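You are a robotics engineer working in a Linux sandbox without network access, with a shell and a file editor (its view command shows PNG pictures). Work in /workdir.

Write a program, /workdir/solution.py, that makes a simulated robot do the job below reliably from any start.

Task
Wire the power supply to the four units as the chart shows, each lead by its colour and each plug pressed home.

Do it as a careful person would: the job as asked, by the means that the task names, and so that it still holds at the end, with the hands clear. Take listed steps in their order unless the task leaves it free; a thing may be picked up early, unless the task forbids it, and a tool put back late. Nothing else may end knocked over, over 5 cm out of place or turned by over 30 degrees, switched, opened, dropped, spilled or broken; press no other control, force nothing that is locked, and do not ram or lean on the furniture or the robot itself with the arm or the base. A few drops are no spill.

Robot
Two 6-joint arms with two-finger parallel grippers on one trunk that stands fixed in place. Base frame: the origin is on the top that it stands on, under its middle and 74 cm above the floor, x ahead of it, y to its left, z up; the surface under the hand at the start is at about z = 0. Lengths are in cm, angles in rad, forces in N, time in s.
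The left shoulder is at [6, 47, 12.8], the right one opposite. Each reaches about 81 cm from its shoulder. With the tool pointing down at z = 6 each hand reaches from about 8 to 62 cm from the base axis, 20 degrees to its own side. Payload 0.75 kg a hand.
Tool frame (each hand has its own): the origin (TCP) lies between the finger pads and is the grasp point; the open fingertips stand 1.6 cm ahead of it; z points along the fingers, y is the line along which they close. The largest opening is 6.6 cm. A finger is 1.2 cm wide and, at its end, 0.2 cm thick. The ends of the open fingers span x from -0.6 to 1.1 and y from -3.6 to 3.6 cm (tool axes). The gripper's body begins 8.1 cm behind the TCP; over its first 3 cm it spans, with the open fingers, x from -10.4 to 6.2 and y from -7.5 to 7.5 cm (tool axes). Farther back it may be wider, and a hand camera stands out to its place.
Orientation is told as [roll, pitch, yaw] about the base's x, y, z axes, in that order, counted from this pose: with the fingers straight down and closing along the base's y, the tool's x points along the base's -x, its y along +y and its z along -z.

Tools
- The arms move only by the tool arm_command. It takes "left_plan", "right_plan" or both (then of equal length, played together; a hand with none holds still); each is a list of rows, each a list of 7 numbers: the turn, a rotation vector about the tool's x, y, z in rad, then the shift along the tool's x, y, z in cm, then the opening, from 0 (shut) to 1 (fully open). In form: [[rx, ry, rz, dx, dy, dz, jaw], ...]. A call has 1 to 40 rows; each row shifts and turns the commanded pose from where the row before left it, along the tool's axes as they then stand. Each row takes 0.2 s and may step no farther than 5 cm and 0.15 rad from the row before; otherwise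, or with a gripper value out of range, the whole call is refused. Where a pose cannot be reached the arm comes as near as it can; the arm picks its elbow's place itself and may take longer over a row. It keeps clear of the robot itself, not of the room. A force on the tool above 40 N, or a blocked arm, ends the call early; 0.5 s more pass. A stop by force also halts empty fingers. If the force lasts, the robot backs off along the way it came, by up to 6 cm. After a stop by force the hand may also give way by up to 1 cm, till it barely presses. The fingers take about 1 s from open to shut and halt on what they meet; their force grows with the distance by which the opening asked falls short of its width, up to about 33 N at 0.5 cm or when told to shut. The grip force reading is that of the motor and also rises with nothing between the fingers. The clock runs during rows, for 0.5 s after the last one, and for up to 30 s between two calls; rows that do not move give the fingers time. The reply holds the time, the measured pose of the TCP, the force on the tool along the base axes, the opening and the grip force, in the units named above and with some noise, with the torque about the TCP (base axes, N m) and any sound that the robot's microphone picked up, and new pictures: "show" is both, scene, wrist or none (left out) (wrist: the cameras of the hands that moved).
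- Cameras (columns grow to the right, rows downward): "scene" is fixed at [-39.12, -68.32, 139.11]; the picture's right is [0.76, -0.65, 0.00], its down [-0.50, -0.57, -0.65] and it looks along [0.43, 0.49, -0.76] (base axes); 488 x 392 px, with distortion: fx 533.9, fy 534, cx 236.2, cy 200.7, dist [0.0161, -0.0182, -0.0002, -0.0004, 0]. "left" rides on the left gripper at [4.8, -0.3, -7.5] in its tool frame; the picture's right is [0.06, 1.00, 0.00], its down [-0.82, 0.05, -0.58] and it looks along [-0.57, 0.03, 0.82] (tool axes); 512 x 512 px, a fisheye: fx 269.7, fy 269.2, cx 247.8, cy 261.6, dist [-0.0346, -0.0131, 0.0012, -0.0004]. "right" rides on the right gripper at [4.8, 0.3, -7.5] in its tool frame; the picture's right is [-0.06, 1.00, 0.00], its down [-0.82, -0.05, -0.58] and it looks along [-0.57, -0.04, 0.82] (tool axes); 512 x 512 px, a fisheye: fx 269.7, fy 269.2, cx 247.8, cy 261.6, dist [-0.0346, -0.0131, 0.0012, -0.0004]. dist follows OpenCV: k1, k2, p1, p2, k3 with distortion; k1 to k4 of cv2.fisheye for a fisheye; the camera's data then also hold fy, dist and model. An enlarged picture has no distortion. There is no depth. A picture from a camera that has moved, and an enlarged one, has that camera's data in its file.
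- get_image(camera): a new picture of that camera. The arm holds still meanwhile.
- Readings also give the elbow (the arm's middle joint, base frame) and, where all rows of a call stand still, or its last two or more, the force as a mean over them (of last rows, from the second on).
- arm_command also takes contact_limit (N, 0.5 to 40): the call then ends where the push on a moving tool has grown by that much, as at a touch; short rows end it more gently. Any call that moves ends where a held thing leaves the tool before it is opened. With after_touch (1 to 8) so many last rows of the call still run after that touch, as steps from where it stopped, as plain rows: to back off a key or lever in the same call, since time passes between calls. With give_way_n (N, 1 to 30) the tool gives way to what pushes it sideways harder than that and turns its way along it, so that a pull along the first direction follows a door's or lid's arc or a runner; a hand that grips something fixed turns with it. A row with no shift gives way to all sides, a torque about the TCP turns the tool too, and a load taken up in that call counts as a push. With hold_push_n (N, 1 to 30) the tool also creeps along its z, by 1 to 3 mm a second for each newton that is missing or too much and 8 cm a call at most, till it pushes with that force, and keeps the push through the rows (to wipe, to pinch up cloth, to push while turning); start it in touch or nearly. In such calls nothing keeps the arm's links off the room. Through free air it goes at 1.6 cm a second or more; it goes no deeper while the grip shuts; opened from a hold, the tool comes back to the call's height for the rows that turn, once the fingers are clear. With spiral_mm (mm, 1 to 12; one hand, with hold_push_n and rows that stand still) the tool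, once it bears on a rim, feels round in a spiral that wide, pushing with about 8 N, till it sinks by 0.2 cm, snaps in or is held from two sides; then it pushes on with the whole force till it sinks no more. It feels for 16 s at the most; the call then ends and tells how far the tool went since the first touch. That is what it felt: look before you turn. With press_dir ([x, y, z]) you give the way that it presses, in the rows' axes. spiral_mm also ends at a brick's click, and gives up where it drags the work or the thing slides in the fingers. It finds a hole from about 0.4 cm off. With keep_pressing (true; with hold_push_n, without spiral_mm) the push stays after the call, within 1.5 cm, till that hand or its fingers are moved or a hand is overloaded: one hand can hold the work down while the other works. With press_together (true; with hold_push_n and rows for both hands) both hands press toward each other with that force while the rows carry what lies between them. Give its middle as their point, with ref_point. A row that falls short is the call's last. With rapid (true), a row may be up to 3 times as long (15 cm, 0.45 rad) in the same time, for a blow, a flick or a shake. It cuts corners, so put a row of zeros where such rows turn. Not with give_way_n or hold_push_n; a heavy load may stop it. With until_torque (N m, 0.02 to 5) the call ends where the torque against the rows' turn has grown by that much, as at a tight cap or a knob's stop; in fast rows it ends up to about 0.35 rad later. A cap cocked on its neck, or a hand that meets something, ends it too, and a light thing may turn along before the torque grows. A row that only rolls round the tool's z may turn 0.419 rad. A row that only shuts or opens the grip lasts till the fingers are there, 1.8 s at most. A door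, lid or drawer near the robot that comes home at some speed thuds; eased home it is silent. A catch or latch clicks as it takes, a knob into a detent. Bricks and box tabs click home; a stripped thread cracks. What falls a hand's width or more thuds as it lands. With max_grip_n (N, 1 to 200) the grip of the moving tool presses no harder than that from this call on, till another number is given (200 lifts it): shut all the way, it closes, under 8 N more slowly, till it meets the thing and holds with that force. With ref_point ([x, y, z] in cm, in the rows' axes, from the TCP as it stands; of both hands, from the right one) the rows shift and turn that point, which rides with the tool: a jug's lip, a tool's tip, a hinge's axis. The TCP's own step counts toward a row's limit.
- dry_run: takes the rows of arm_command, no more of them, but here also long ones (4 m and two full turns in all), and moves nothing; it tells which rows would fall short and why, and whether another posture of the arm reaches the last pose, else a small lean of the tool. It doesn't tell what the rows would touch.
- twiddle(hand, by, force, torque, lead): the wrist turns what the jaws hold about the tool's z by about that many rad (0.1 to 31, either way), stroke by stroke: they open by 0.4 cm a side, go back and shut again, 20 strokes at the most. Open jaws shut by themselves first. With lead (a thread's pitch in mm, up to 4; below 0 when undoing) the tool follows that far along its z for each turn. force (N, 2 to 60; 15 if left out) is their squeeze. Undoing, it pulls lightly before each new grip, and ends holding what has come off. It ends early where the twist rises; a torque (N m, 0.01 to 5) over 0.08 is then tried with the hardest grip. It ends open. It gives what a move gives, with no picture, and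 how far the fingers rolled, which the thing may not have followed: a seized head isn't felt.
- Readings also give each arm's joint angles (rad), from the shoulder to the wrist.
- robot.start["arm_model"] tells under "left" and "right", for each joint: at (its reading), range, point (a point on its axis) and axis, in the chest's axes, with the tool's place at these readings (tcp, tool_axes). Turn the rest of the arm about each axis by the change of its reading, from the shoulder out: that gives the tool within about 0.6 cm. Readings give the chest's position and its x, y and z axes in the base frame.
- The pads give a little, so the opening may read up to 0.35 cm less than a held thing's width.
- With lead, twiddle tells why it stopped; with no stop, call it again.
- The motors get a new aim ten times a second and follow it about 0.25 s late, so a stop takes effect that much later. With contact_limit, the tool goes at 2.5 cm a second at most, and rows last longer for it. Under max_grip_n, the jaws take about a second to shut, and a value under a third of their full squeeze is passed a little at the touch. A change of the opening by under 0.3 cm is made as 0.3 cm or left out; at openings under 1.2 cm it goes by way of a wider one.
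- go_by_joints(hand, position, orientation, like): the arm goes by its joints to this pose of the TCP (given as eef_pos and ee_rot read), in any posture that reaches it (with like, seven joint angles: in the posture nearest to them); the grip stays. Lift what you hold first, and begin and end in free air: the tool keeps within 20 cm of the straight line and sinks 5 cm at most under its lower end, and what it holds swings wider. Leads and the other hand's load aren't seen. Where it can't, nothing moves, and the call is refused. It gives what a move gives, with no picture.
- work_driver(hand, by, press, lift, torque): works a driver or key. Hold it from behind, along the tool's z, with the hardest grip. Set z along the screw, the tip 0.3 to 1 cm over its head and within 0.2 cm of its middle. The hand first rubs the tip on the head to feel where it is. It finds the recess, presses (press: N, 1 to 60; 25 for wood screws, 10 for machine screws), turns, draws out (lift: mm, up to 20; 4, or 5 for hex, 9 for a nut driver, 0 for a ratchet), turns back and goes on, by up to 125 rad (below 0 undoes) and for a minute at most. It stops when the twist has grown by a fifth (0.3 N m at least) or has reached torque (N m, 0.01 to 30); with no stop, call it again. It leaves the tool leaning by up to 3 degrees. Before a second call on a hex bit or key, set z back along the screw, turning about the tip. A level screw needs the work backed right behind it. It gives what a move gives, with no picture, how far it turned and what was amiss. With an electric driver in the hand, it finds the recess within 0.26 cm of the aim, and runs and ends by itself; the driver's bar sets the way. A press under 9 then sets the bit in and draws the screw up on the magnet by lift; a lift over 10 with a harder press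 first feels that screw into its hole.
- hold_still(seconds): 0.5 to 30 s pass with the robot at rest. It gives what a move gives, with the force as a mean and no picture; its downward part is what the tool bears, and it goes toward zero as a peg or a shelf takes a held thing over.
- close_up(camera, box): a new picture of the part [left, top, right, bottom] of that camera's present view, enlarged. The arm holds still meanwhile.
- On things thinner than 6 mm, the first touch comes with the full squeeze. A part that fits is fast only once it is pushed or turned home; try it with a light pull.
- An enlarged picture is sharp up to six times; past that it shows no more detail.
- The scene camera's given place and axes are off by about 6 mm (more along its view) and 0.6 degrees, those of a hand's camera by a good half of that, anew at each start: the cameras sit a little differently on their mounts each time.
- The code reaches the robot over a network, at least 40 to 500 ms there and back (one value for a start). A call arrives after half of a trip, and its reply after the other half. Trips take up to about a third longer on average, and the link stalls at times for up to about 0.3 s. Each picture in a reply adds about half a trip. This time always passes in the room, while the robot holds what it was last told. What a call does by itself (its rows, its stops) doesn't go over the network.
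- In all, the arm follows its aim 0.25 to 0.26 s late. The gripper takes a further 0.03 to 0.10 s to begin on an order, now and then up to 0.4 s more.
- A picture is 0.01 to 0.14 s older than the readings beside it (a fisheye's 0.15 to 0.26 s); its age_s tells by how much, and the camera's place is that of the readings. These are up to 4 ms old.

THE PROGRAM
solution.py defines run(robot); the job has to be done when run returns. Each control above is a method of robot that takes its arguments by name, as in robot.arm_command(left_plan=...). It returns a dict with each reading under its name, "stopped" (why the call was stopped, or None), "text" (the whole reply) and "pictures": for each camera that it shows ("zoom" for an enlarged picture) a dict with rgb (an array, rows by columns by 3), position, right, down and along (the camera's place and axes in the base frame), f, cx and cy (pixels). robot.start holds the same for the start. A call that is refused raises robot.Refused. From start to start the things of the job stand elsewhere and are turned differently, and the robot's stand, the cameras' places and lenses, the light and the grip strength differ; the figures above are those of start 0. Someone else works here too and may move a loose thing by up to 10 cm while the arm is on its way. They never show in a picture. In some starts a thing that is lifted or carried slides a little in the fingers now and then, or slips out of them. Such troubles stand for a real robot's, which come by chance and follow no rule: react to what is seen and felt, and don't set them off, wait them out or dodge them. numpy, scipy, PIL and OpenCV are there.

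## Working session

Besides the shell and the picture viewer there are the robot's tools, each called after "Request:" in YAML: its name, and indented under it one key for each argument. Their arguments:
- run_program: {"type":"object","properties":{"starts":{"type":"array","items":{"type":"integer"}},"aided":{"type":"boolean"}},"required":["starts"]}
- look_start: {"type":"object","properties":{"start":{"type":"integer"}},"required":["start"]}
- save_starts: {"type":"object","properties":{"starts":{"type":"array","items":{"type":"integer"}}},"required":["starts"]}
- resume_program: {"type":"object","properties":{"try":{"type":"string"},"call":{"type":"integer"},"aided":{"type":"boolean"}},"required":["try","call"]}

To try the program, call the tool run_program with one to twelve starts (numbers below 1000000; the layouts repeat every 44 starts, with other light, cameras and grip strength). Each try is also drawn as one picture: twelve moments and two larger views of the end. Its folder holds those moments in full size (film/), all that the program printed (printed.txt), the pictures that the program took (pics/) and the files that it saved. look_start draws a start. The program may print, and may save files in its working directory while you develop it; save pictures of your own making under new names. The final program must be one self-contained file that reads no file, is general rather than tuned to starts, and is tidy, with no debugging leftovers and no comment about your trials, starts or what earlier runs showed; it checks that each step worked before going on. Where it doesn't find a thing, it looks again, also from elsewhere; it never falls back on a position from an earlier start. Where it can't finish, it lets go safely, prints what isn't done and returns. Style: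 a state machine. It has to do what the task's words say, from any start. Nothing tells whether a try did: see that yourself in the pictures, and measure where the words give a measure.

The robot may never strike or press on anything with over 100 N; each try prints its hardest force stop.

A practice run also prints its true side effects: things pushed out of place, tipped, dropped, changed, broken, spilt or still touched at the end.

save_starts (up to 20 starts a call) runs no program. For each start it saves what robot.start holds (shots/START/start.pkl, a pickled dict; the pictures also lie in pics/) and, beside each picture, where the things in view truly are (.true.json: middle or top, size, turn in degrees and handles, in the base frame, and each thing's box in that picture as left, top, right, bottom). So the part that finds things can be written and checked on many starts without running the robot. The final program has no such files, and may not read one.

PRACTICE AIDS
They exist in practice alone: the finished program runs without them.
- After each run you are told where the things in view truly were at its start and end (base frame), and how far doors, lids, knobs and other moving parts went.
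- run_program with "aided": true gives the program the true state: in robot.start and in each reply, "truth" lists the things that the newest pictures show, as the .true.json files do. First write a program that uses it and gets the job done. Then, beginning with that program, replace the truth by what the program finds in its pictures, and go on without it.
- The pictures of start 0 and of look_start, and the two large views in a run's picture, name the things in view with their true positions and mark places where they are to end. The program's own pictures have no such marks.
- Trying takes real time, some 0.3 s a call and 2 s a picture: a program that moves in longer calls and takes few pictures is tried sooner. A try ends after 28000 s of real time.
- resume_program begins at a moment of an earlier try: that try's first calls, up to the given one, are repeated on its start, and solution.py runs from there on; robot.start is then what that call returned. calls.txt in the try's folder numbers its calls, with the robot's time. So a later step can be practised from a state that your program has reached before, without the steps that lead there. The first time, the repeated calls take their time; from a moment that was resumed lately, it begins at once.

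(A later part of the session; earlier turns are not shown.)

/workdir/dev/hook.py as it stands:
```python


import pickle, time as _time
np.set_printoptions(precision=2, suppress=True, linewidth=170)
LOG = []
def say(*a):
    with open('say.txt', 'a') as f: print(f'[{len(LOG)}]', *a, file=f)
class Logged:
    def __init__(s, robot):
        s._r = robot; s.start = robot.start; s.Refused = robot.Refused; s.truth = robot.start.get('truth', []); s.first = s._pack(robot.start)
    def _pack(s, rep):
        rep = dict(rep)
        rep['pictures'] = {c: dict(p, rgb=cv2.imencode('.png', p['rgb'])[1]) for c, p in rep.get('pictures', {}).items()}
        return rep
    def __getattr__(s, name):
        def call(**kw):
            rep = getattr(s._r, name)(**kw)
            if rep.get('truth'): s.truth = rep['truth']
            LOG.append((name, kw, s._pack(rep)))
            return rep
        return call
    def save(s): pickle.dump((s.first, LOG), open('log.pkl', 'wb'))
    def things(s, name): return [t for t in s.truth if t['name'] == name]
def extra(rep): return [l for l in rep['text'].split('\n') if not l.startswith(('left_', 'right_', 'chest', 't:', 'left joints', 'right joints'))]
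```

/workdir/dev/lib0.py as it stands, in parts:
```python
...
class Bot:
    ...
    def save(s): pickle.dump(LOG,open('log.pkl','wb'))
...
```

```bash
cd /workdir && cat src/70_arm.py src/75_cell.py
```

```text
# ---------------------------------------------------------------- moving an arm

SNAG_FORCE, HEAVIEST = 7.0, 37.0


class Setback(Exception):
    """A step did not come off as planned."""


class Snag(Setback):
    """Something has held the hand back on its way."""


def reading_of(reply, side):
    R = Rotation.from_euler("xyz", reply[side + "_ee_rot"]).as_matrix() @ FINGERS_DOWN
    return Pose(R, reply[side + "_eef_pos"])


def row_between(start, end, jaw):
    step = start.inverse() @ end
    return [float(value) for value in (*rotvec_of(step.R), *step.p, jaw)]


class Arm:
    """Moves one arm to true poses. aim is the commanded pose, which the soft joints trail."""

    def __init__(self, cell, side):
        self.cell, self.side = cell, side
        self.kinematics = cell.calibration.kinematics[side]
        self.aim, self.aim_is_sure = self.reading(), True
        self.jaw = min(1.0, self.opening() / FULL_OPENING)
        self.held, self.sinking = None, False

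    @property
    def other(self):
        return self.cell.arms[SIDES[1 - SIDES.index(self.side)]]

    @property
    def planner(self):
        return Planner(self.cell.room.beside(self.other.kinematics, self.other.tool()), self.kinematics)

    def reading(self):
        return reading_of(self.cell.reply, self.side)

    def joints(self):
        return np.array(self.cell.reply[self.side + "_joint angles"])[JOINTS]

    def opening(self):
        return self.cell.reply[self.side + "_opening"]

    def force(self):
        """The force on the tool, friction included."""
        return np.array(self.cell.reply[self.side + "_contact_force"])

    def push(self):
        return self.force()[2]

    def has_bumped(self):
        """Whether the force on the tool is more than the joints' friction accounts for."""
        return self.push() > 16.0 or norm(self.force()) > 25.0

    def tool(self):
        return self.cell.calibration.tool(self.side, self.reading(), self.joints())

    def plug(self):
        return self.held.moved(self.tool())

    def _aim_for(self, pose):
        q = self.kinematics.solve(pose.R, pose.p)[0] - self.cell.calibration.offsets(self.side)
        return self.kinematics.forward(q)[0]

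    def _command(self, rows, **options):
        """Plays the rows. A stop takes the commanded poses of both arms back to where the tools are."""
        reply = self.cell.reply = self.cell.call("arm_command", **{self.side + "_plan": rows}, **options)
        self.jaw = rows[-1][6]
        if reply["stopped"] or "out of reach" in reply["text"]:
            for arm in self.cell.arms.values():
                arm.aim, arm.aim_is_sure = arm.reading(), False
            raise (Snag if reply["stopped"] else Setback)(f"the {self.side} arm was stopped")

    def _follow(self, aims, opening=None, stride=4.0, rest=0, **options):
        """Commands the aims in turn, in rows of at most stride that ease in and out."""
        jaw = self.jaw if opening is None else opening / FULL_OPENING
        aims = [self.aim] + aims
        offsets = np.array([a.offset_to(b) for a, b in zip(aims, aims[1:])])
        lengths = np.maximum(norm(offsets[:, :3], axis=1) / stride, norm(offsets[:, 3:], axis=1) / 0.14) + 1e-6
        marks = np.r_[0, np.cumsum(lengths)]
        pace = np.ones(int(marks[-1]) + 1) if marks[-1] < 2 else np.r_[0.5, np.ones(int(marks[-1])), 0.5]
        steps = [self.aim]
        for mark in np.cumsum(pace) / pace.sum() * marks[-1]:
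            k = min(np.searchsorted(marks, mark) - 1, len(lengths) - 1)
            steps.append(aims[k].nudged(offsets[k] * (mark - marks[k]) / lengths[k]))
        steps += [steps[-1]] * rest
        for first in range(0, len(steps) - 1, 40):
            part = steps[first:first + 41]
            self.aim = part[-1]
            self._command([row_between(a, b, jaw) for a, b in zip(part, part[1:])], **options)

    def nudge(self, shift, spin=(0, 0, 0), stride=1.0, **options):
        """Shifts and turns the commanded pose (base axes)."""
        self._follow([self.aim.nudged(np.r_[shift, spin])], stride=stride, **options)

    def feel(self, shift):
        """Shifts slowly, stopping where something holds the hand back; returns whether it got through."""
        friction_to_come = self.kinematics.drag(self.joints(), unit(shift)) + self.force() @ unit(shift)
        try:
            self.nudge(shift, stride=2.0, contact_limit=SNAG_FORCE + float(np.clip(friction_to_come, 0, 28)))
        except Setback:
            return False
        return True

    def comes_free(self):
        """Lifts the held plug a little; returns whether a light pull straight up did it."""
        self.relax()
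        return self.feel(self.kinematics.give(self.joints(), 25.0 * UP)[:3]) and self.feel(2.0 * UP)

    def slip_out(self, caught=False):
        """Lifts the empty hand out from among the cords; where it catches in one, it moves aside first."""
        blocked = []
        for attempt in range(caught, 8):
            if attempt:
                self.cell.strained = True
                moment = np.array(self.cell.reply[self.side + "_moment"])
                for step in self.planner.sidesteps(self.tool(), self.opening(), moment, blocked)[:1]:
                    blocked += [] if self.feel(step) else [step]
            rise = self.planner.way_up(self.tool(), self.opening(), 6.0 if attempt else 0.0)
            if norm(rise) < 1 or self.feel(rise):
                return

    def swing(self, spin, point):
        """Turns the hand about that point (tool frame)."""
        hinge, turns = self.aim(point), [turn(share * spin) for share in (0.25, 0.5, 0.75, 1.0)]
        self._follow([Pose(R, hinge - R @ hinge) @ self.aim for R in turns], stride=0.5)

    def steer(self, pose, gain=1.0, stride=1.5):
        """Moves the commanded pose by what the tool still lacks of pose."""
        offset = gain * self.tool().offset_to(pose)
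        self.nudge(offset[:3], offset[3:], stride=stride)

    def glide(self, poses, opening=None, stride=3.0, rest=0):
        """Goes straight from pose to pose, without regard to the room."""
        self._follow([self._aim_for(pose) for pose in poses], opening, stride, rest)

    def way_to(self, pose, opening=0.0, **limits):
        return self.planner.route(self.tool(), pose, max(opening, self.opening()), self.held, **limits)

    def travel(self, pose, opening=None, stride=4.0, rest=0, way=None, **limits):
        """Goes to pose by a free way. If the held plug's cord catches, the hand goes back the way it came."""
        way = way or self.way_to(pose, opening or 0.0, **limits)
        if way is None:
            raise Setback(f"the {self.side} arm has no free way")
        self._regain_aim()
        try:
            self.glide(way, opening, stride, rest)
            if norm((self.tool().p - pose.p) * [1, 1, 0.4]) > 1.8:
                raise Snag(f"the {self.side} arm is held back")
        except Snag:
            if self.held is None:
                self.slip_out(caught=True)
            else:
                got_to = np.argmin([norm(self.tool().offset_to(step) * [1, 1, 1, 15, 15, 15]) for step in way])
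                self.glide(way[got_to::-1], stride=2.5)
            raise

    def grip(self, opening):
        self._command([[0.0] * 6 + [opening / FULL_OPENING]])

    def let_go(self):
        self.held = None
        with suppress(Setback):
            self.relax()
        self.grip(PINCH_OPENING)
        try:
            self.nudge(self.planner.retreat(self.tool()), stride=2.0)
        except Setback:
            self.relax()
        self.slip_out()

    def holds(self, thinnest=0.1, thickest=FULL_OPENING):
        return self.jaw == 0 and thinnest < self.opening() < thickest

    def holds_plug(self):
        return self.holds(0.95, 1.35)

    def reckoning(self, view):
        """Takes places as the view shows them to where the arm's own readings put them."""
        return self.tool() @ self.cell.calibration.mount(self.side) @ view.pose.inverse()

    def relax(self):
        """Takes the commanded pose back to where the tool is, so that it no longer presses."""
        if not self.aim_is_sure:
            try:
                self._command([[0.0] * 3 + (-0.15 * UP @ self.tool().R).tolist() + [self.jaw]] * 4, contact_limit=0.5)
            except Setback:
                return
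        self._follow([self.reading()], stride=0.5)

    def lean(self, more, offset):
        """Presses down by so many newtons more while the commanded pose also moves by offset."""
        step, height = offset + self.kinematics.give(self.joints(), -more * UP), self.tool().p[2]
        self.nudge(step[:3], step[3:], stride=0.5)
        self.sinking = self.tool().p[2] < height - 0.05

    def bear_down(self, over, force, lowest):
        """Presses down with that force, kept plumb over that pose, unless the tool sinks to the height lowest."""
        for _ in range(5):
            lacking = force - self.push()
            if self.tool().p[2] < lowest or lacking < 2.0:
                return
            self.lean(min(lacking, 6.5), 0.8 * self.tool().offset_to(over) * [1, 1, 0, 1, 1, 1])

    def heave(self, goal):
        """Pulls up ever harder till the load follows, and then on to the height of goal; returns whether it got there.

        The load can pivot between the pads; the wrist follows the rest of its turn."""
        start, more, rise = self.tool(), 20.0, 0.0
        shift, spin = np.split(start.offset_to(goal), 2)
        spin -= (spin @ start.R[:, 1]) * start.R[:, 1]
        way = np.r_[shift + np.cross(spin, self.kinematics.hand * start.R[:, 2]), spin] / shift[2]
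        for _ in range(20):
            before, aside = self.tool().p[2], self.force() * [1, 1, 0]
            self.lean(-more, rise * way + self.kinematics.give(self.joints(), 0.3 * aside * (norm(aside) > 8)))
            if self.tool().p[2] > goal.p[2] - 0.15 or self.push() < -HEAVIEST:
                break
            rise = np.clip(self.tool().p[2] - before, 0, min(0.3, goal.p[2] - self.tool().p[2]))
            more = 6.0 if self.tool().p[2] < start.p[2] + 0.15 else 4.0 - 10 * rise
        return self.tool().p[2] > goal.p[2] - 0.3

    def _regain_aim(self):
        """Names the commanded pose outright where a stop has reset it or the wrist has flipped over."""
        read = self.reading()
        q = self.kinematics.solve(read.R, read.p)[0]
        if self.aim_is_sure and np.abs(q - self.joints()).max() < 0.5:
            return
        try:
            self.cell.reply = self.cell.call(
                "go_by_joints", hand=self.side, position=read.p.tolist(), like=np.insert(q, 2, 0.0).tolist(),
                orientation=Rotation.from_matrix(read.R @ FINGERS_DOWN).as_euler("xyz").tolist())
            self.aim, self.aim_is_sure = read, True
        except self.cell.robot.Refused:
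            pass


# ---------------------------------------------------------------- the robot and what it sees

class Cell:
    """The two arms, their cameras, the running calibration and the room."""

    def __init__(self, robot):
        self.robot, self.reply = robot, robot.start
        start = robot.start
        chest = Pose(Rotation.from_matrix(np.array(start["chest axes"]).T).as_matrix(), start["chest position"])
        kinematics = {side: Kinematics(start["arm_model"][side], chest) for side in SIDES}
        mounts = {side: reading_of(start, side).inverse() @ View(start["pictures"][side]).pose for side in SIDES}
        self.calibration = Calibration(kinematics, mounts)
        self.room = Room(self.calibration)
        self.arms = {side: Arm(self, side) for side in SIDES}
        self.finder = BaseFinder()
        self.heard, self.strained = Counter(), False

    def call(self, control, **arguments):
        """Uses one of the robot's controls, counting the sounds of plugs that snap home or pop out."""
        reply = getattr(self.robot, control)(**arguments)
        self.heard.update(sound for sound in ("snap", "pop") if sound in str(reply.get("heard")))
        return reply

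    def _hand_view(self, arm, picture, light=None):
        mount = self.calibration.mount(arm.side)
        view = View(picture, mount, arm.opening(), light)
        view.pose = arm.tool() @ mount
        return view

    def first_picture(self, arm):
        return self._hand_view(arm, self.robot.start["pictures"][arm.side])

    def picture(self, arm):
        return self._hand_view(arm, self.call("get_image", camera=arm.side)["pictures"][arm.side])

    def look(self, arm):
        """A new picture from the arm's camera, placed by the base where that shows in it."""
        view = self.picture(arm)
        view.marks = self._sight_base(arm, view)
        if not view.marks and self._marks_due(view) >= 12 and self._seek_base(view, 13.0, 30):
            view.marks = self._sight_base(arm, view)
        return view

    def _marks_due(self, view):
        marks = self.calibration.base()(np.c_[self.finder.marks[:, :2], np.full(len(self.finder.marks), TOP)])
        distance = norm(marks - view.pose.p, axis=1)
        return np.sum(view.shows(marks) & (distance < 36) & (view.pose.p[2] - TOP > 0.3 * distance))

    def _sight_base(self, arm, view):
        """Corrects the calibration and the view's pose by the base's print; returns how many marks agree."""
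        calibration, read, q = self.calibration, arm.reading(), arm.joints()
        expected, _, cov = calibration.expect(arm.side, read, q)
        spread = 2 * np.sqrt(np.diag(cov)) + np.r_[[0.2] * 3, rad([0.5] * 3)]
        unsure = spread[3:].max() > rad(2.5)
        camera, marks, cov = self.finder.locate(view, expected, spread, reach=4.0 if unsure else 1.5,
                                                yaws=rad([-6, -3, 0, 3, 6] if unsure else [0]),
                                                tilts=rad([-3, 0, 3] if unsure else [0]))
        if len(marks) < (7 if unsure else 4):
            return 0
        if not calibration.observe(arm.side, read, q, camera, cov):
            if len(marks) < 8:
                return 0
            calibration.place_base(calibration.base(), 1.5)
            if not calibration.observe(arm.side, read, q, camera, cov):
                return 0
        view.pose = calibration.base() @ camera
        return len(marks)

    def find_base(self, arm, view):
        """Searches the whole bench ahead of the robot for the base, whose units face the robot."""
        self.calibration.place_base(Pose(turn(UP * rad(-90)), [32.0, 5.0, 0.0]), 25.0)
        return self._seek_base(view, 25.0, 24) and self._sight_base(arm, view) > 0

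    def _seek_base(self, view, reach, swing):
        """Searches the view for the base within reach and swing (degrees) of where it was thought to be."""
        prior = self.calibration.base().inverse() @ view.pose
        camera, marks, _ = self.finder.locate(view, prior, np.r_[[2.0] * 3, rad([4] * 3)], reach, enough=12,
                                              yaws=rad(np.arange(-swing, swing + 1, 3)), tilts=rad([-3, 0, 3]))
        if len(marks) < 10:
            return False
        base = view.pose @ camera.inverse()
        self.calibration.place_base(Pose(base.R, base(UP * TOP)), 3.0)
        return True

    def close_up(self, arm, view, point, radius):
        """An enlarged picture of what lies within radius of point; the arm has not moved since view."""
        half = np.clip(view.focal[0] * radius / norm(point - view.pose.p), 42, 110)
        middle = np.clip(view.pixels(point), half, view.size - 1 - half)
        box = [int(value) for value in (*(middle - half), *(middle + half))]
        zoom = self._hand_view(arm, self.call("close_up", camera=arm.side, box=box)["pictures"]["zoom"], view.light)
        zoom.pose, zoom.marks = view.pose, view.marks
        return zoom

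    def viewpoints(self, arm, target, distance, **options):
        return arm.planner.viewpoints(arm.tool(), target, distance, self.calibration.mount(arm.side), **options)

    def visit(self, arm, viewpoints):
        """Looks from the cheapest of the viewpoints that the arm has a free way to; None if there is none."""
        for _, pose in sorted(viewpoints, key=by_cost)[:4]:
            way = arm.way_to(pose, FULL_OPENING)
            if way is not None:
                arm.travel(pose, FULL_OPENING, way=way)
                return self.look(arm)
        return None

    def look_round(self, arm, target, distance, count=2):
        """Views of target along different lines of sight."""
        views = []
        for _ in range(count):
            view = self.visit(arm, self.viewpoints(arm, target, distance, taken=[target - v.pose.p for v in views]))
            if view is not None:
                views.append(view)
        return views
```

```bash
cd /workdir && cat > dev/montage.py <<'EOF'
import sys, glob, os
from PIL import Image, ImageDraw
run, cols, size, first, last = sys.argv[1], int(sys.argv[2]), int(sys.argv[3]), int(sys.argv[4]), int(sys.argv[5])
step = int(sys.argv[6]) if len(sys.argv) > 6 else 1
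files = sorted(((int(os.path.basename(f).split('_')[0]), f) for f in glob.glob(f'runs/{run}/pics/*.png')))
files = [(n, f) for n, f in files if first <= n <= last and 'zoom' not in f][::step]
rows = (len(files) + cols - 1) // cols
im = Image.new('RGB', (cols * size, rows * size))
for k, (n, f) in enumerate(files):
    t = Image.open(f).convert('RGB').resize((size, size), Image.LANCZOS)
    ImageDraw.Draw(t).text((2, 2), os.path.basename(f)[:-4], fill=(255, 255, 0))
    im.paste(t, (k % cols * size, k // cols * size))
im.save('tmp/m.png'); print(len(files), im.size)
EOF
ls runs/057_start31/pics | grep png | sort -n | sed -n 130,260p | tr '\n' ' '; awk '$2>520 && $2<860 {printf "%s:%s:%s ", $1, $2, substr($4,1,1)}' runs/057_start31/calls.txt
```

```text
422_zoom.png 429_left.png 431_left.png 433_left.png 447_right.png 449_right.png 451_right.png 453_right.png 455_right.png 457_right.png 459_right.png 462_right.png 478_right.png 480_right.png 483_right.png 485_right.png 487_right.png 490_right.png 491_zoom.png 493_right.png 494_zoom.png 496_right.png 497_zoom.png 507_right.png 509_right.png 513_left.png 515_left.png 519_left.png 520_zoom.png 522_left.png 523_zoom.png 525_left.png 526_zoom.png 529_left.png 532_left.png 533_zoom.png 551_right.png 553_right.png 555_right.png 557_right.png 561_right.png 562_zoom.png 564_right.png 565_zoom.png 567_right.png 568_zoom.png 571_right.png 572_zoom.png 582_right.png 584_right.png 586_right.png 588_right.png 592_right.png 593_zoom.png 595_right.png 596_zoom.png 598_right.png 601_right.png 602_zoom.png 609_right.png 611_right.png 613_right.png 625_right.png 627_right.png 629_right.png 632_right.png 636_right.png 637_zoom.png 643_right.png 645_right.png 647_right.png 663_right.png 665_right.png 667_right.png 669_right.png 671_right.png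 673_right.png 675_right.png 677_right.png 679_right.png 681_right.png 684_right.png 686_right.png 688_right.png 690_right.png 692_right.png 694_right.png 698_left.png 700_left.png 703_right.png 705_right.png 707_right.png 710_right.png 713_left.png 715_left.png 717_left.png 719_left.png 721_left.png 723_left.png 725_left.png 727_left.png 729_left.png 732_left.png 734_left.png 736_left.png 741_left.png 743_left.png 745_left.png 747_left.png 749_left.png 751_left.png 754_right.png 757_right.png 759_right.png 761_right.png 763_right.png 765_right.png 767_right.png 769_right.png 772_left.png 774_left.png 777_right.png 779_right.png 781_right.png 783_right.png 787_left.png 789_left.png 792_right.png 794_right.png 800_right.png 802_right.png 344:520.5:c 345:521.8:a 346:522.0:g 347:522.5:c 348:523.7:a 349:524.6:a 350:525.7:a 351:526.7:a 352:527.6:a 353:528.8:a 354:529.9:a 355:531.0:a 356:531.9:a 357:533.1:a 358:534.2:a 359:535.0:a 360:537.1:a 361:538.1:a 362:539.6:a 363:541.1:a 364:546.3:a 365:546.5:g 366:551.2:a 367:551.4:g 368:559.8:a 369:560.0:g 370:561.8:a 371:562.0:g 372:563.2:a 373:564.0:a 374:564.9:a 375:565.1:g 376:565.5:c 377:566.8:a 378:567.0:g 379:567.5:c 380:568.8:a 381:568.9:g 382:569.4:c 383:570.9:a 384:572.3:a 385:577.8:a 386:580.0:a 387:583.6:a 388:583.8:g 389:586.2:a 390:586.4:g 391:589.5:a 392:589.7:g 393:592.9:a 394:594.0:a 395:595.8:a 396:597.3:a 397:602.3:a 398:603.2:a 399:604.1:a 400:605.0:a 401:606.1:a 402:607.6:a 403:612.1:a 404:615.1:a 405:615.3:g 406:618.6:a 407:618.9:g 408:621.9:a 409:622.1:g 410:626.5:a 411:626.7:g 412:632.4:a 413:632.6:g 414:634.8:a 415:634.9:g 416:640.2:a 417:640.4:g 418:653.8:a 419:654.0:g 420:655.2:a 421:656.3:a 422:657.2:a 423:658.1:a 424:659.2:a 425:660.1:a 426:661.4:a 427:663.5:a 428:669.2:a 429:671.3:a 430:672.2:a 431:673.1:a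 432:674.5:a 433:676.0:a 434:678.4:a 435:678.6:g 436:681.9:a 437:682.1:g 438:688.4:a 439:688.6:g 440:690.4:a 441:690.5:g 442:691.9:a 443:692.1:g 444:693.5:a 445:694.4:a 446:694.5:g 447:695.0:c 448:696.3:a 449:696.5:g 450:696.9:c 451:698.1:a 452:698.3:g 453:698.8:c 454:700.3:a 455:701.8:a 456:707.0:a 457:708.2:a 458:709.1:a 459:710.0:a 460:711.5:a 461:712.9:a 462:714.7:a 463:714.9:g 464:718.0:a 465:718.1:g 466:726.9:a 467:731.6:a 468:731.8:g 469:733.5:a 470:733.7:g 471:735.1:a 472:736.0:a 473:737.1:a 474:737.3:g 475:737.8:c 476:739.1:a 477:739.3:g 478:739.8:c 479:741.0:a 480:741.2:g 481:741.7:c 482:743.8:a 483:744.7:a 484:744.9:g 485:746.0:a 486:746.9:a 487:747.1:g 488:747.6:c 489:749.2:a 490:750.7:a 491:755.5:a 492:760.2:a 493:761.7:a 494:763.2:a 495:765.9:a 496:770.2:a 497:771.5:a 498:773.0:a 499:775.0:a 500:776.6:a 501:777.9:g 502:782.4:a 503:783.4:g 504:786.1:a 505:786.4:g 506:790.0:a 507:790.2:g 508:796.8:a 509:797.0:g 510:798.8:a 511:799.0:g 512:800.3:a 513:801.2:a 514:802.1:a 515:802.3:g 516:802.8:c 517:804.1:a 518:804.3:g 519:804.7:c 520:806.0:a 521:806.1:g 522:806.6:c 523:807.9:a 524:808.0:g 525:808.5:c 526:810.1:a 527:811.6:a 528:814.4:a 529:815.3:a 530:816.2:a 531:817.1:a 532:818.2:a 533:819.7:a 534:821.4:a 535:821.6:g 536:824.8:a 537:825.0:g 538:829.7:a 539:829.9:g 540:831.7:a 541:831.8:g 542:833.2:a 543:834.2:a 544:835.1:a 545:835.3:g 546:835.8:c 547:837.4:a 548:837.6:g 549:838.1:c 550:839.4:a 551:839.6:g 552:840.7:a 553:841.6:a 554:841.8:g 555:842.2:c 556:843.7:a 557:845.2:a 558:851.3:a 559:853.4:a 560:857.1:a 561:857.3:g 562:859.7:a 563:859.9:g 
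```

```bash
cd /workdir && python3 dev/montage.py 057_start31 6 256 375 515
```

```text
33 (1536, 1536)
```

View /workdir/tmp/m.png

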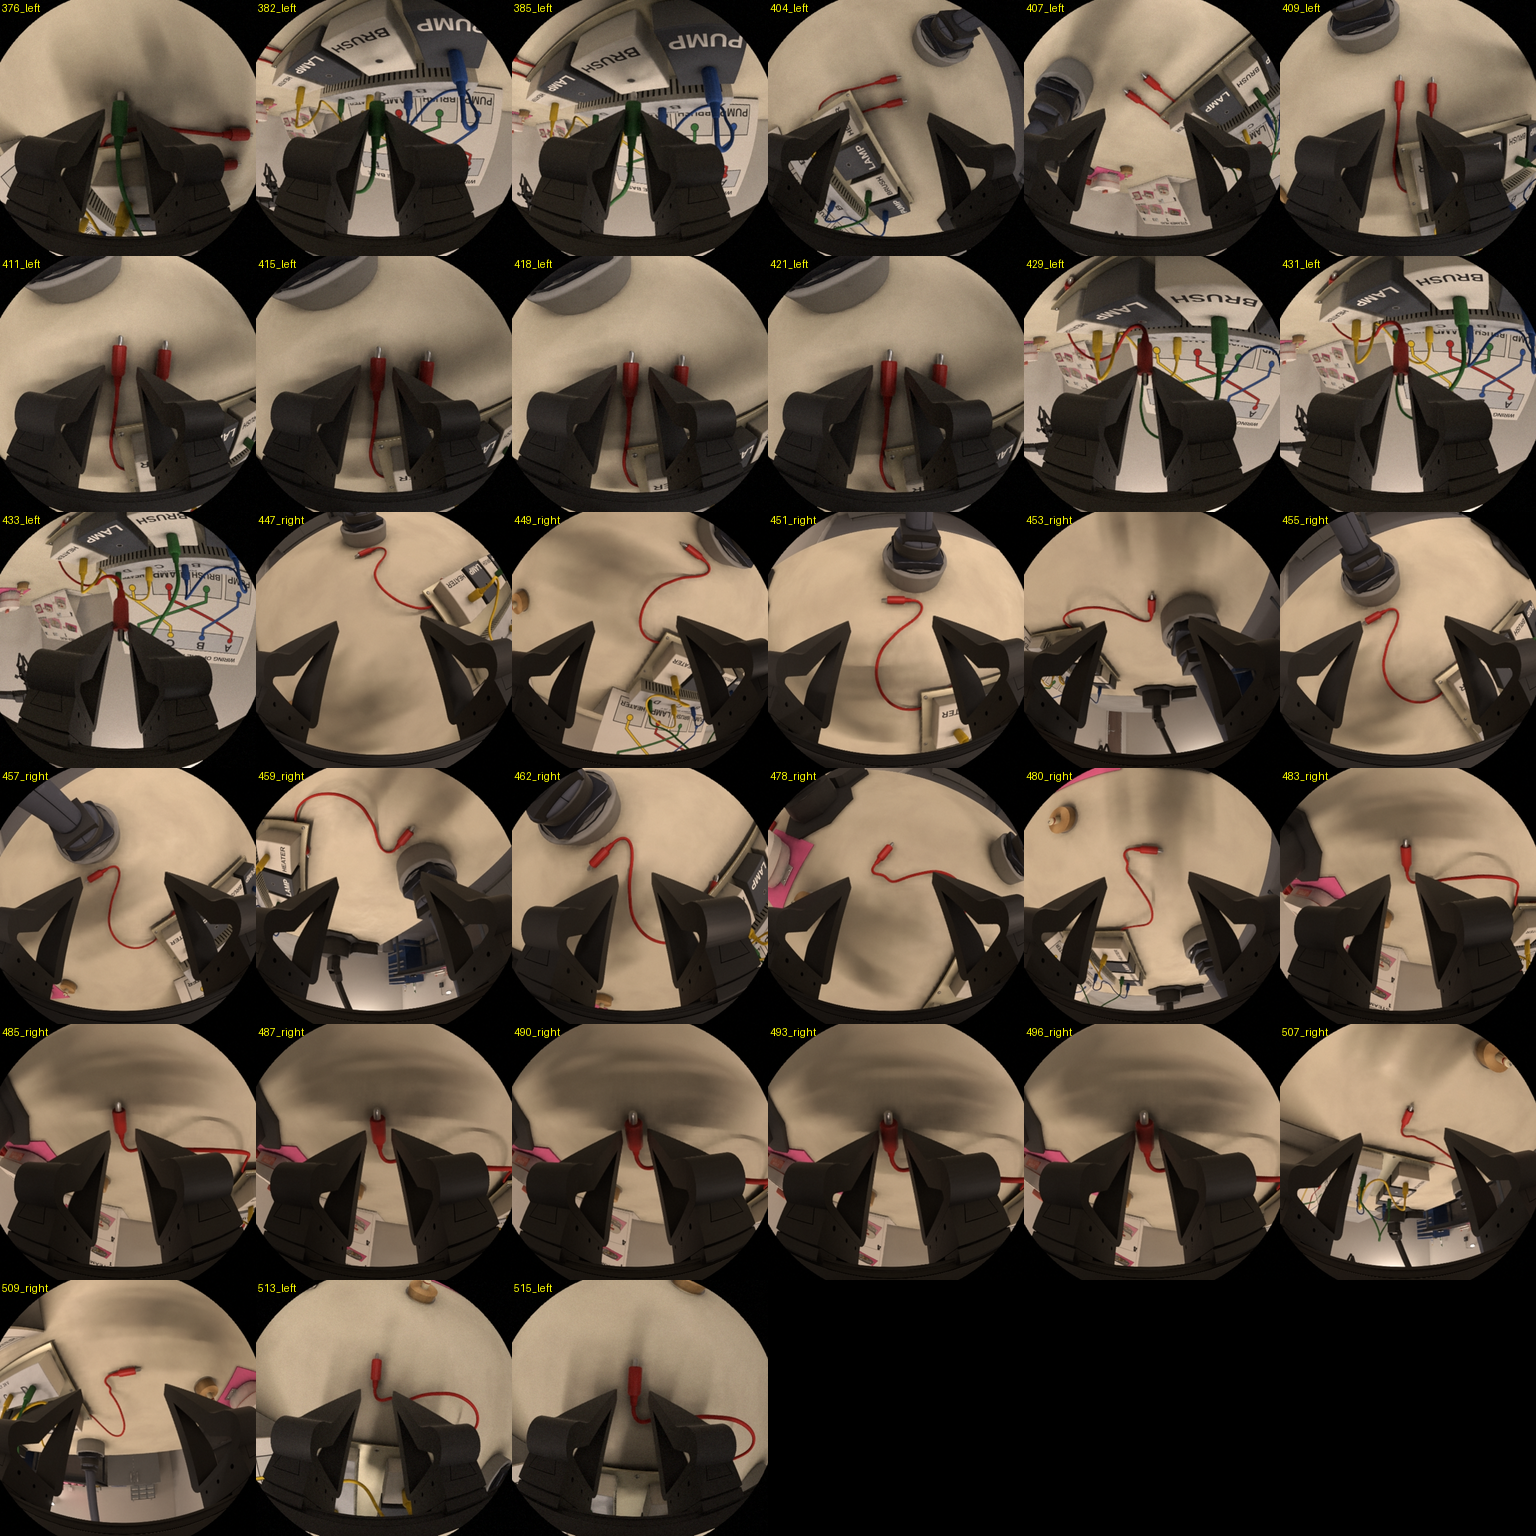

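```bash
cd /workdir && cat src/45_cord.py src/60_room.py
```

```text
# ---------------------------------------------------------------- cords

CORD_LENGTH = 27
BENDS = np.array([(0.0, 0.0)] + [(rad(bend), (k + ring / 2) * np.pi / 4)
                                 for ring, bend in enumerate((10, 22, 40)) for k in range(8)])


def cord_between(first, second):
    """The likely run of a cord from one plug to the other."""
    t = np.linspace(0, 1, 19)[:, None]
    a, b = first.at(RELIEF_END), second.at(RELIEF_END)
    for swell in np.arange(2.0, 20.0):
        run = (1 - t) ** 2 * (a * (1 + 2 * t) - 3 * t * swell * first.axis) \
            + t ** 2 * (b * (3 - 2 * t) - 3 * (1 - t) * swell * second.axis)
        if norm(np.diff(run, axis=0), axis=1).sum() > CORD_LENGTH:
            break
    return np.maximum(run, [-np.inf, -np.inf, CORD_RADIUS])


class CordTracer(PlugFinder):
    """Follows a cord through the views, a centimetre at a time, keeping the likeliest runs."""

    def _misfits(self, points):
        """For each view, how badly the points fit its patches; a hidden point counts as half a miss."""
        misfits = []
        for view in self.views:
            depth = view.sample(view.colour_depth(self.colour), view.pixels(points), -9)
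            miss = np.clip(0.1 - depth * norm(points - view.pose.p, axis=1) / view.focal[0], 0, None) ** 2
            misfits.append(np.where(self._seen(view, points), miss / (miss + 0.2), 0.35))
        return np.array(misfits)

    def solitary(self, points):
        """Whether some view shows that no other lead comes within the open fingers' span of each point."""
        return np.any([view.shows(points) & view.uncovered(self.colour, view.pixels(points),
                                                           1.7 * view.focal[0] / norm(points - view.pose.p, axis=1))
                       for view in self.views], axis=0)

    def passing(self, mouth):
        """The misfit of the likeliest way for the cord to lie on the top right by that mouth, and on which side."""
        bearings, offsets = np.meshgrid(np.arange(24) * np.pi / 12, [0.45, 0.7, 0.95])
        sides, along = level(bearings.ravel())[:, None], np.linspace(-1.5, 1.5, 9)[:, None]
        points = mouth + CORD_RADIUS * UP + (offsets.reshape(-1, 1, 1) - along ** 2 / 5) * sides \
            + along * np.cross(UP, sides)
        misfits = self._misfits(points.reshape(-1, 3)).reshape(-1, *points.shape[:2]).mean(axis=(0, 2))
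        return misfits.min(), sides[misfits.argmin(), 0]

    def _impossible(self, points):
        local = self.base.local(points)[:, None]
        in_block = np.all((local > BLOCKS[:, 0]) & (local < BLOCKS[:, 1]), axis=2).any(axis=1)
        in_foot = (norm((local - FEET)[..., :2], axis=2).min(axis=1) < FOOT_RADIUS) & (points[:, 2] < 1)
        return in_block | in_foot

    def trace(self, plug, twin=None):
        """The cord's run from the plug (to its twin, if that is known), and how many views show each point of it."""
        runs, ways, costs = plug.at(RELIEF_END)[None, None], -plug.axis[None], np.zeros(1)
        bends, rounds = BENDS.T[..., None]
        for left in range(CORD_LENGTH - 1, -1, -1):
            u = unit(np.cross(ways, [0.02, 0.01, 1.0]))[:, None]
            v = np.cross(ways[:, None], u)
            ways = np.cos(bends) * ways[:, None] + np.sin(bends) * (np.cos(rounds) * u + np.sin(rounds) * v)
            points, ways = (runs[:, -1:] + ways).reshape(-1, 3), ways.reshape(-1, 3)
            costs = (costs[:, None] + 2 * BENDS[:, 0] ** 2).ravel() + self._misfits(points).sum(axis=0) \
                + 2 * self._impossible(points) + 4 * np.clip(CORD_RADIUS - points[:, 2], 0, None) ** 2
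            outlook = costs
            if twin is not None:
                near = min(left, 2)
                lacking = norm(points - twin.at(RELIEF_END - near), axis=1) - (left - near)
                outlook = costs + 0.7 * np.clip(lacking, 0, None) ** 2
            order = np.argsort(outlook)[:4000]
            cells = np.round(np.c_[points / 0.4, ways / 0.5][order]).astype(np.int64) @ 997 ** np.arange(6)
            kept = order[np.sort(np.unique(cells, return_index=True)[1])[:500]]
            runs = np.concatenate([runs[kept // len(BENDS)], points[kept, None]], axis=1)
            ways, costs = ways[kept], costs[kept]
        return runs[0], np.sum(self._misfits(runs[0]) < 0.3, axis=0)


# ---------------------------------------------------------------- what the hand must keep clear of

# Balls that fill the hand: x, y, z in tool axes and radius. A finger's y counts from its pad.
FINGER_BALLS = np.array([(x, y, z, r) for xs, y, z, r in (
    ((-0.3, 0.45), 0.05, 1.3, 0.3), ((-0.45, 0.6), 0.2, 0.45, 0.45), ((-0.7, 0.7), 0.35, -0.6, 0.65),
    ((-1.0, 0.9), 0.65, -2.0, 0.9), ((-1.4, 1.2), 1.3, -3.9, 1.25), ((-0.7, 0.6), 1.6, -6.0, 1.4)) for x in xs])
HAND_BALLS = np.array([(x, y, -8.25, 1.35) for x in (-2.2, 1.4) for y in np.linspace(-6.3, 6.3, 7)]
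                      + [(x, y, z, 1.9) for x, z in ((-9.0, -11.3), (-7.0, -12.6), (-9.2, -13.0)) for y in (-0.8, 0.8)]
                      + [(4.9, 0, -8.0, 1.45), (3.3, 0, -9.2, 1.1), (-4.5, 0, -11.0, 1.6)]
                      + [(0, 0, -11.5, 3.3), (0, 0, -15.5, 3.3), (0, 0, -20.0, 4.0)])
BULK_BALLS = np.array([(0, y, z, r) for ys, z, r in (((-2.5, 2.5), -1.0, 2.0), ((-3.5, 3.5), -5.0, 3.0),
                                                     ((-5.0, 0.0, 5.0), -8.5, 3.2)) for y in ys]
                      + [(4.5, 0, -8.0, 2.0), (-7.5, 0, -12.0, 3.8), (0, 0, -13.5, 4.0), (0, 0, -20.0, 4.5)])
FOREARM_RADIUS = 4.0
# Where a cord can hang on the hand, and which way it comes off: the camera, the rail's ends, the tail, the fingers.
HOOKS = np.array([[(4.9, 0, -8.5), (1, 0, -1)], [(0, 6.5, -8.3), (0, 1, 0)], [(0, -6.5, -8.3), (0, -1, 0)],
                  [(-9, 0, -12), (-1, 0, -0.3)], [(0, 0, -2), (0, 0, 1)]])

# This far to the right of the base's middle the bench holds things of other jobs, up to this height.
WORKPLACE_END, CLUTTER = 42.0, 10.0


def hand_balls(opening, held=None):
    balls = [(FINGER_BALLS + [0, opening / 2, 0, 0]) * [1, side, 1, 1] for side in (1, -1)] + [HAND_BALLS]
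    if held is not None:
        balls.append(np.c_[held.at(np.array([-1.8, -0.7, 0.7, 2.0])), [0.4, 0.65, 0.65, 0.3]])
    return np.vstack(balls)


def arm_bulk(kinematics, pose):
    """A few large balls round the hand and the forearm, as the other arm has to mind them."""
    _, elbow, wrist, _ = kinematics.solve(pose.R, pose.p)
    return np.vstack([np.c_[pose(BULK_BALLS[:, :3]), BULK_BALLS[:, 3]],
                      np.c_[np.linspace(wrist, elbow, 6), np.full(6, FOREARM_RADIUS)]]) + [0, 0, 0, 1.5]


def beyond(excess):
    """Distance to a solid, from how far a point lies beyond each of its faces."""
    return norm(np.maximum(excess, 0), axis=-1) + np.minimum(excess.max(axis=-1), 0)


class Room:
    """The machine base, the chart, the robot's own stands and the leads, as far as they are known."""

    def __init__(self, calibration):
        self.calibration, self.chart = calibration, None
        self.seated, self.tried_spots, self.other_arm = {}, [], np.zeros((0, 4))
        self.loose = {colour: [] for colour in HUES}
        self.stands = [(0.0, 0.0, 5.7, 10.5), (-1.0, 0.0, 3.2, 40.0)]
        for kinematics in calibration.kinematics.values():
            x, y, _ = kinematics.shoulder
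            self.stands += [(x, y, 12.0, 12.0), (x, y, 9.0, 18.0), (x - 10, y, 10.0, 10.0), (x - 19, y, 11.0, 10.0)]

    def supposing(self, colour, loose, number=None):
        """The room as it would be with that lead's loose plugs elsewhere, and one more in the socket number."""
        room = copy.copy(self)
        room.loose = {**self.loose, colour: loose}
        room.seated = self.seated if number is None else {**self.seated, number: colour}
        return room

    def beside(self, kinematics, pose):
        """The room with that arm in it, its tool at pose."""
        room = copy.copy(self)
        room.other_arm = arm_bulk(kinematics, pose)
        return room

    def socket(self, number):
        return self.calibration.base()(SOCKETS[number])

    def home(self, number):
        """A plug as it sits when it is pressed home in that socket."""
        return Plug(self.socket(number) + (PIN_TIP - HOME_DEPTH) * UP, -UP)

    def plugs(self, colour):
        return [self.home(number) for number, own in self.seated.items() if own == colour] + self.loose[colour]

    def cords(self, colours=HUES):
        """The runs that the cords may take; the arch between two seated plugs may have flopped to either side."""
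        runs = []
        for colour in colours:
            if len(self.plugs(colour)) == 2:
                run = cord_between(*self.plugs(colour))
                flops = turns_about(unit(run[-1] - run[0]), rad([-70, 0, 70]))
                runs += [run] if self.loose[colour] else list(run[0] + (run[1::2] - run[0]) @ flops)
        return runs

    def spare_cord(self, points):
        """How much cord each of the finished leads has to spare if it runs over each of the points."""
        ends = [[plug.at(RELIEF_END) for plug in self.plugs(colour)]
                for colour, count in Counter(self.seated.values()).items() if count == 2]
        return CORD_LENGTH - norm(points[:, None, None] - np.reshape(ends, (-1, 2, 3)), axis=-1).sum(axis=-1)

    def twin(self, colour, plug):
        return next((other for other in self.plugs(colour) if other is not plug), None)

    def foot_within(self, run, margin):
        """The foot of the base that stands inside the cord's loop or within margin of it; None if there is none."""
        for foot in self.calibration.base()(FEET):
            inside = cv2.pointPolygonTest(run[:, None, :2].astype(np.float32), foot[:2].tolist(), True)
            if inside > -margin and norm(run[[0, -1]] - foot, axis=1).sum() < CORD_LENGTH and run[:, 2].min() < 2:
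                return foot
        return None

    def under_plate(self, points):
        return np.all(np.abs(self.calibration.base().local(points)) < BLOCKS[1, 1], axis=-1)

    def on_bench(self, points):
        """Whether the points lie well off the left arm's stand and the bench's edges behind and beside it."""
        x, y, _ = np.moveaxis(points - self.calibration.kinematics["left"].shoulder, -1, 0)
        return (x > -2) & (y < 2) & (np.hypot(x, y) > 20)

    def to_base(self, points):
        local = self.calibration.base().local(points)[..., None, :]
        return beyond(np.maximum(BLOCKS[:, 0] - local, local - BLOCKS[:, 1])).min(axis=-1)

    def to_chart(self, points):
        """Until the chart has been seen, all the space behind the base is kept free for it."""
        chart = self.chart or self.calibration.base() @ Pose(p=[0, BLOCKS[1, 1, 1] - CHART_FRONT, 0])
        x, y, z = np.moveaxis(chart.local(points), -1, 0)
        face = np.maximum(z * np.cos(CHART_LEAN) - (y - CHART_FRONT) * np.sin(CHART_LEAN), z - CHART_HEIGHT)
        return beyond(np.stack([np.abs(x) - CHART_HALF_WIDTH * (1 if self.chart else 2), face], axis=-1))

    def to_cords(self, points, colours=HUES):
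        return cdist(points, np.concatenate(self.cords(colours) + [np.full((1, 3), 1e3)])).min(axis=1)

    def distance(self, points, but=None):
        """From the points to the nearest hard thing other than the table and the plug at the place but.

        A loose plug rolls aside, so only its core counts."""
        points = np.asarray(points, float)
        nearest = np.minimum(self.to_base(points), self.to_chart(points))
        along = self.calibration.base().local(points)[..., 0]
        nearest = np.minimum(nearest, beyond(np.stack([WORKPLACE_END - along, points[..., 2] - CLUTTER], axis=-1)))
        for x, y, radius, height in self.stands:
            excess = np.stack([norm(points[..., :2] - [x, y], axis=-1) - radius, points[..., 2] - height], axis=-1)
            nearest = np.minimum(nearest, beyond(excess))
        to_arm = cdist(points.reshape(-1, 3), self.other_arm[:, :3]) - self.other_arm[:, 3]
        nearest = np.minimum(nearest, to_arm.min(axis=1, initial=np.inf).reshape(nearest.shape))
        for plug in itertools.chain(*map(self.plugs, HUES)):
            if but is None or norm(plug.centre - but) > 1.1:
                along = np.clip((points - plug.centre) @ plug.axis, -1.7, 1.3)
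                radius = BODY_RADIUS if plug.centre[2] > TOP else 0.25
                nearest = np.minimum(nearest, norm(points - plug.at(along), axis=-1) - radius)
        return nearest
```

```bash
cd /workdir && python3 dev/montage.py 057_start31 4 384 28 56; cat build.sh; ls shots | head -80 | tr '\n' ' '
```

```text
10 (1536, 1152)
#!/bin/bash
# build.sh [python lines]  -> traced dev build;  build.sh final -> clean build
cd /workdir
if [ "$1" = final ]; then cat src/*.py > solution.py; else cat src/*.py dev/hook.py dev/trace.py > solution.py; for l in "$@"; do echo "$l" >> solution.py; done; fi
python -m pyflakes solution.py 2>/dev/null | head; python -c "import ast;ast.parse(open('solution.py').read())"
0 1 10 11 12 13 14 15 16 17 18 19 2 3 4 5 6 7 8 9 
```

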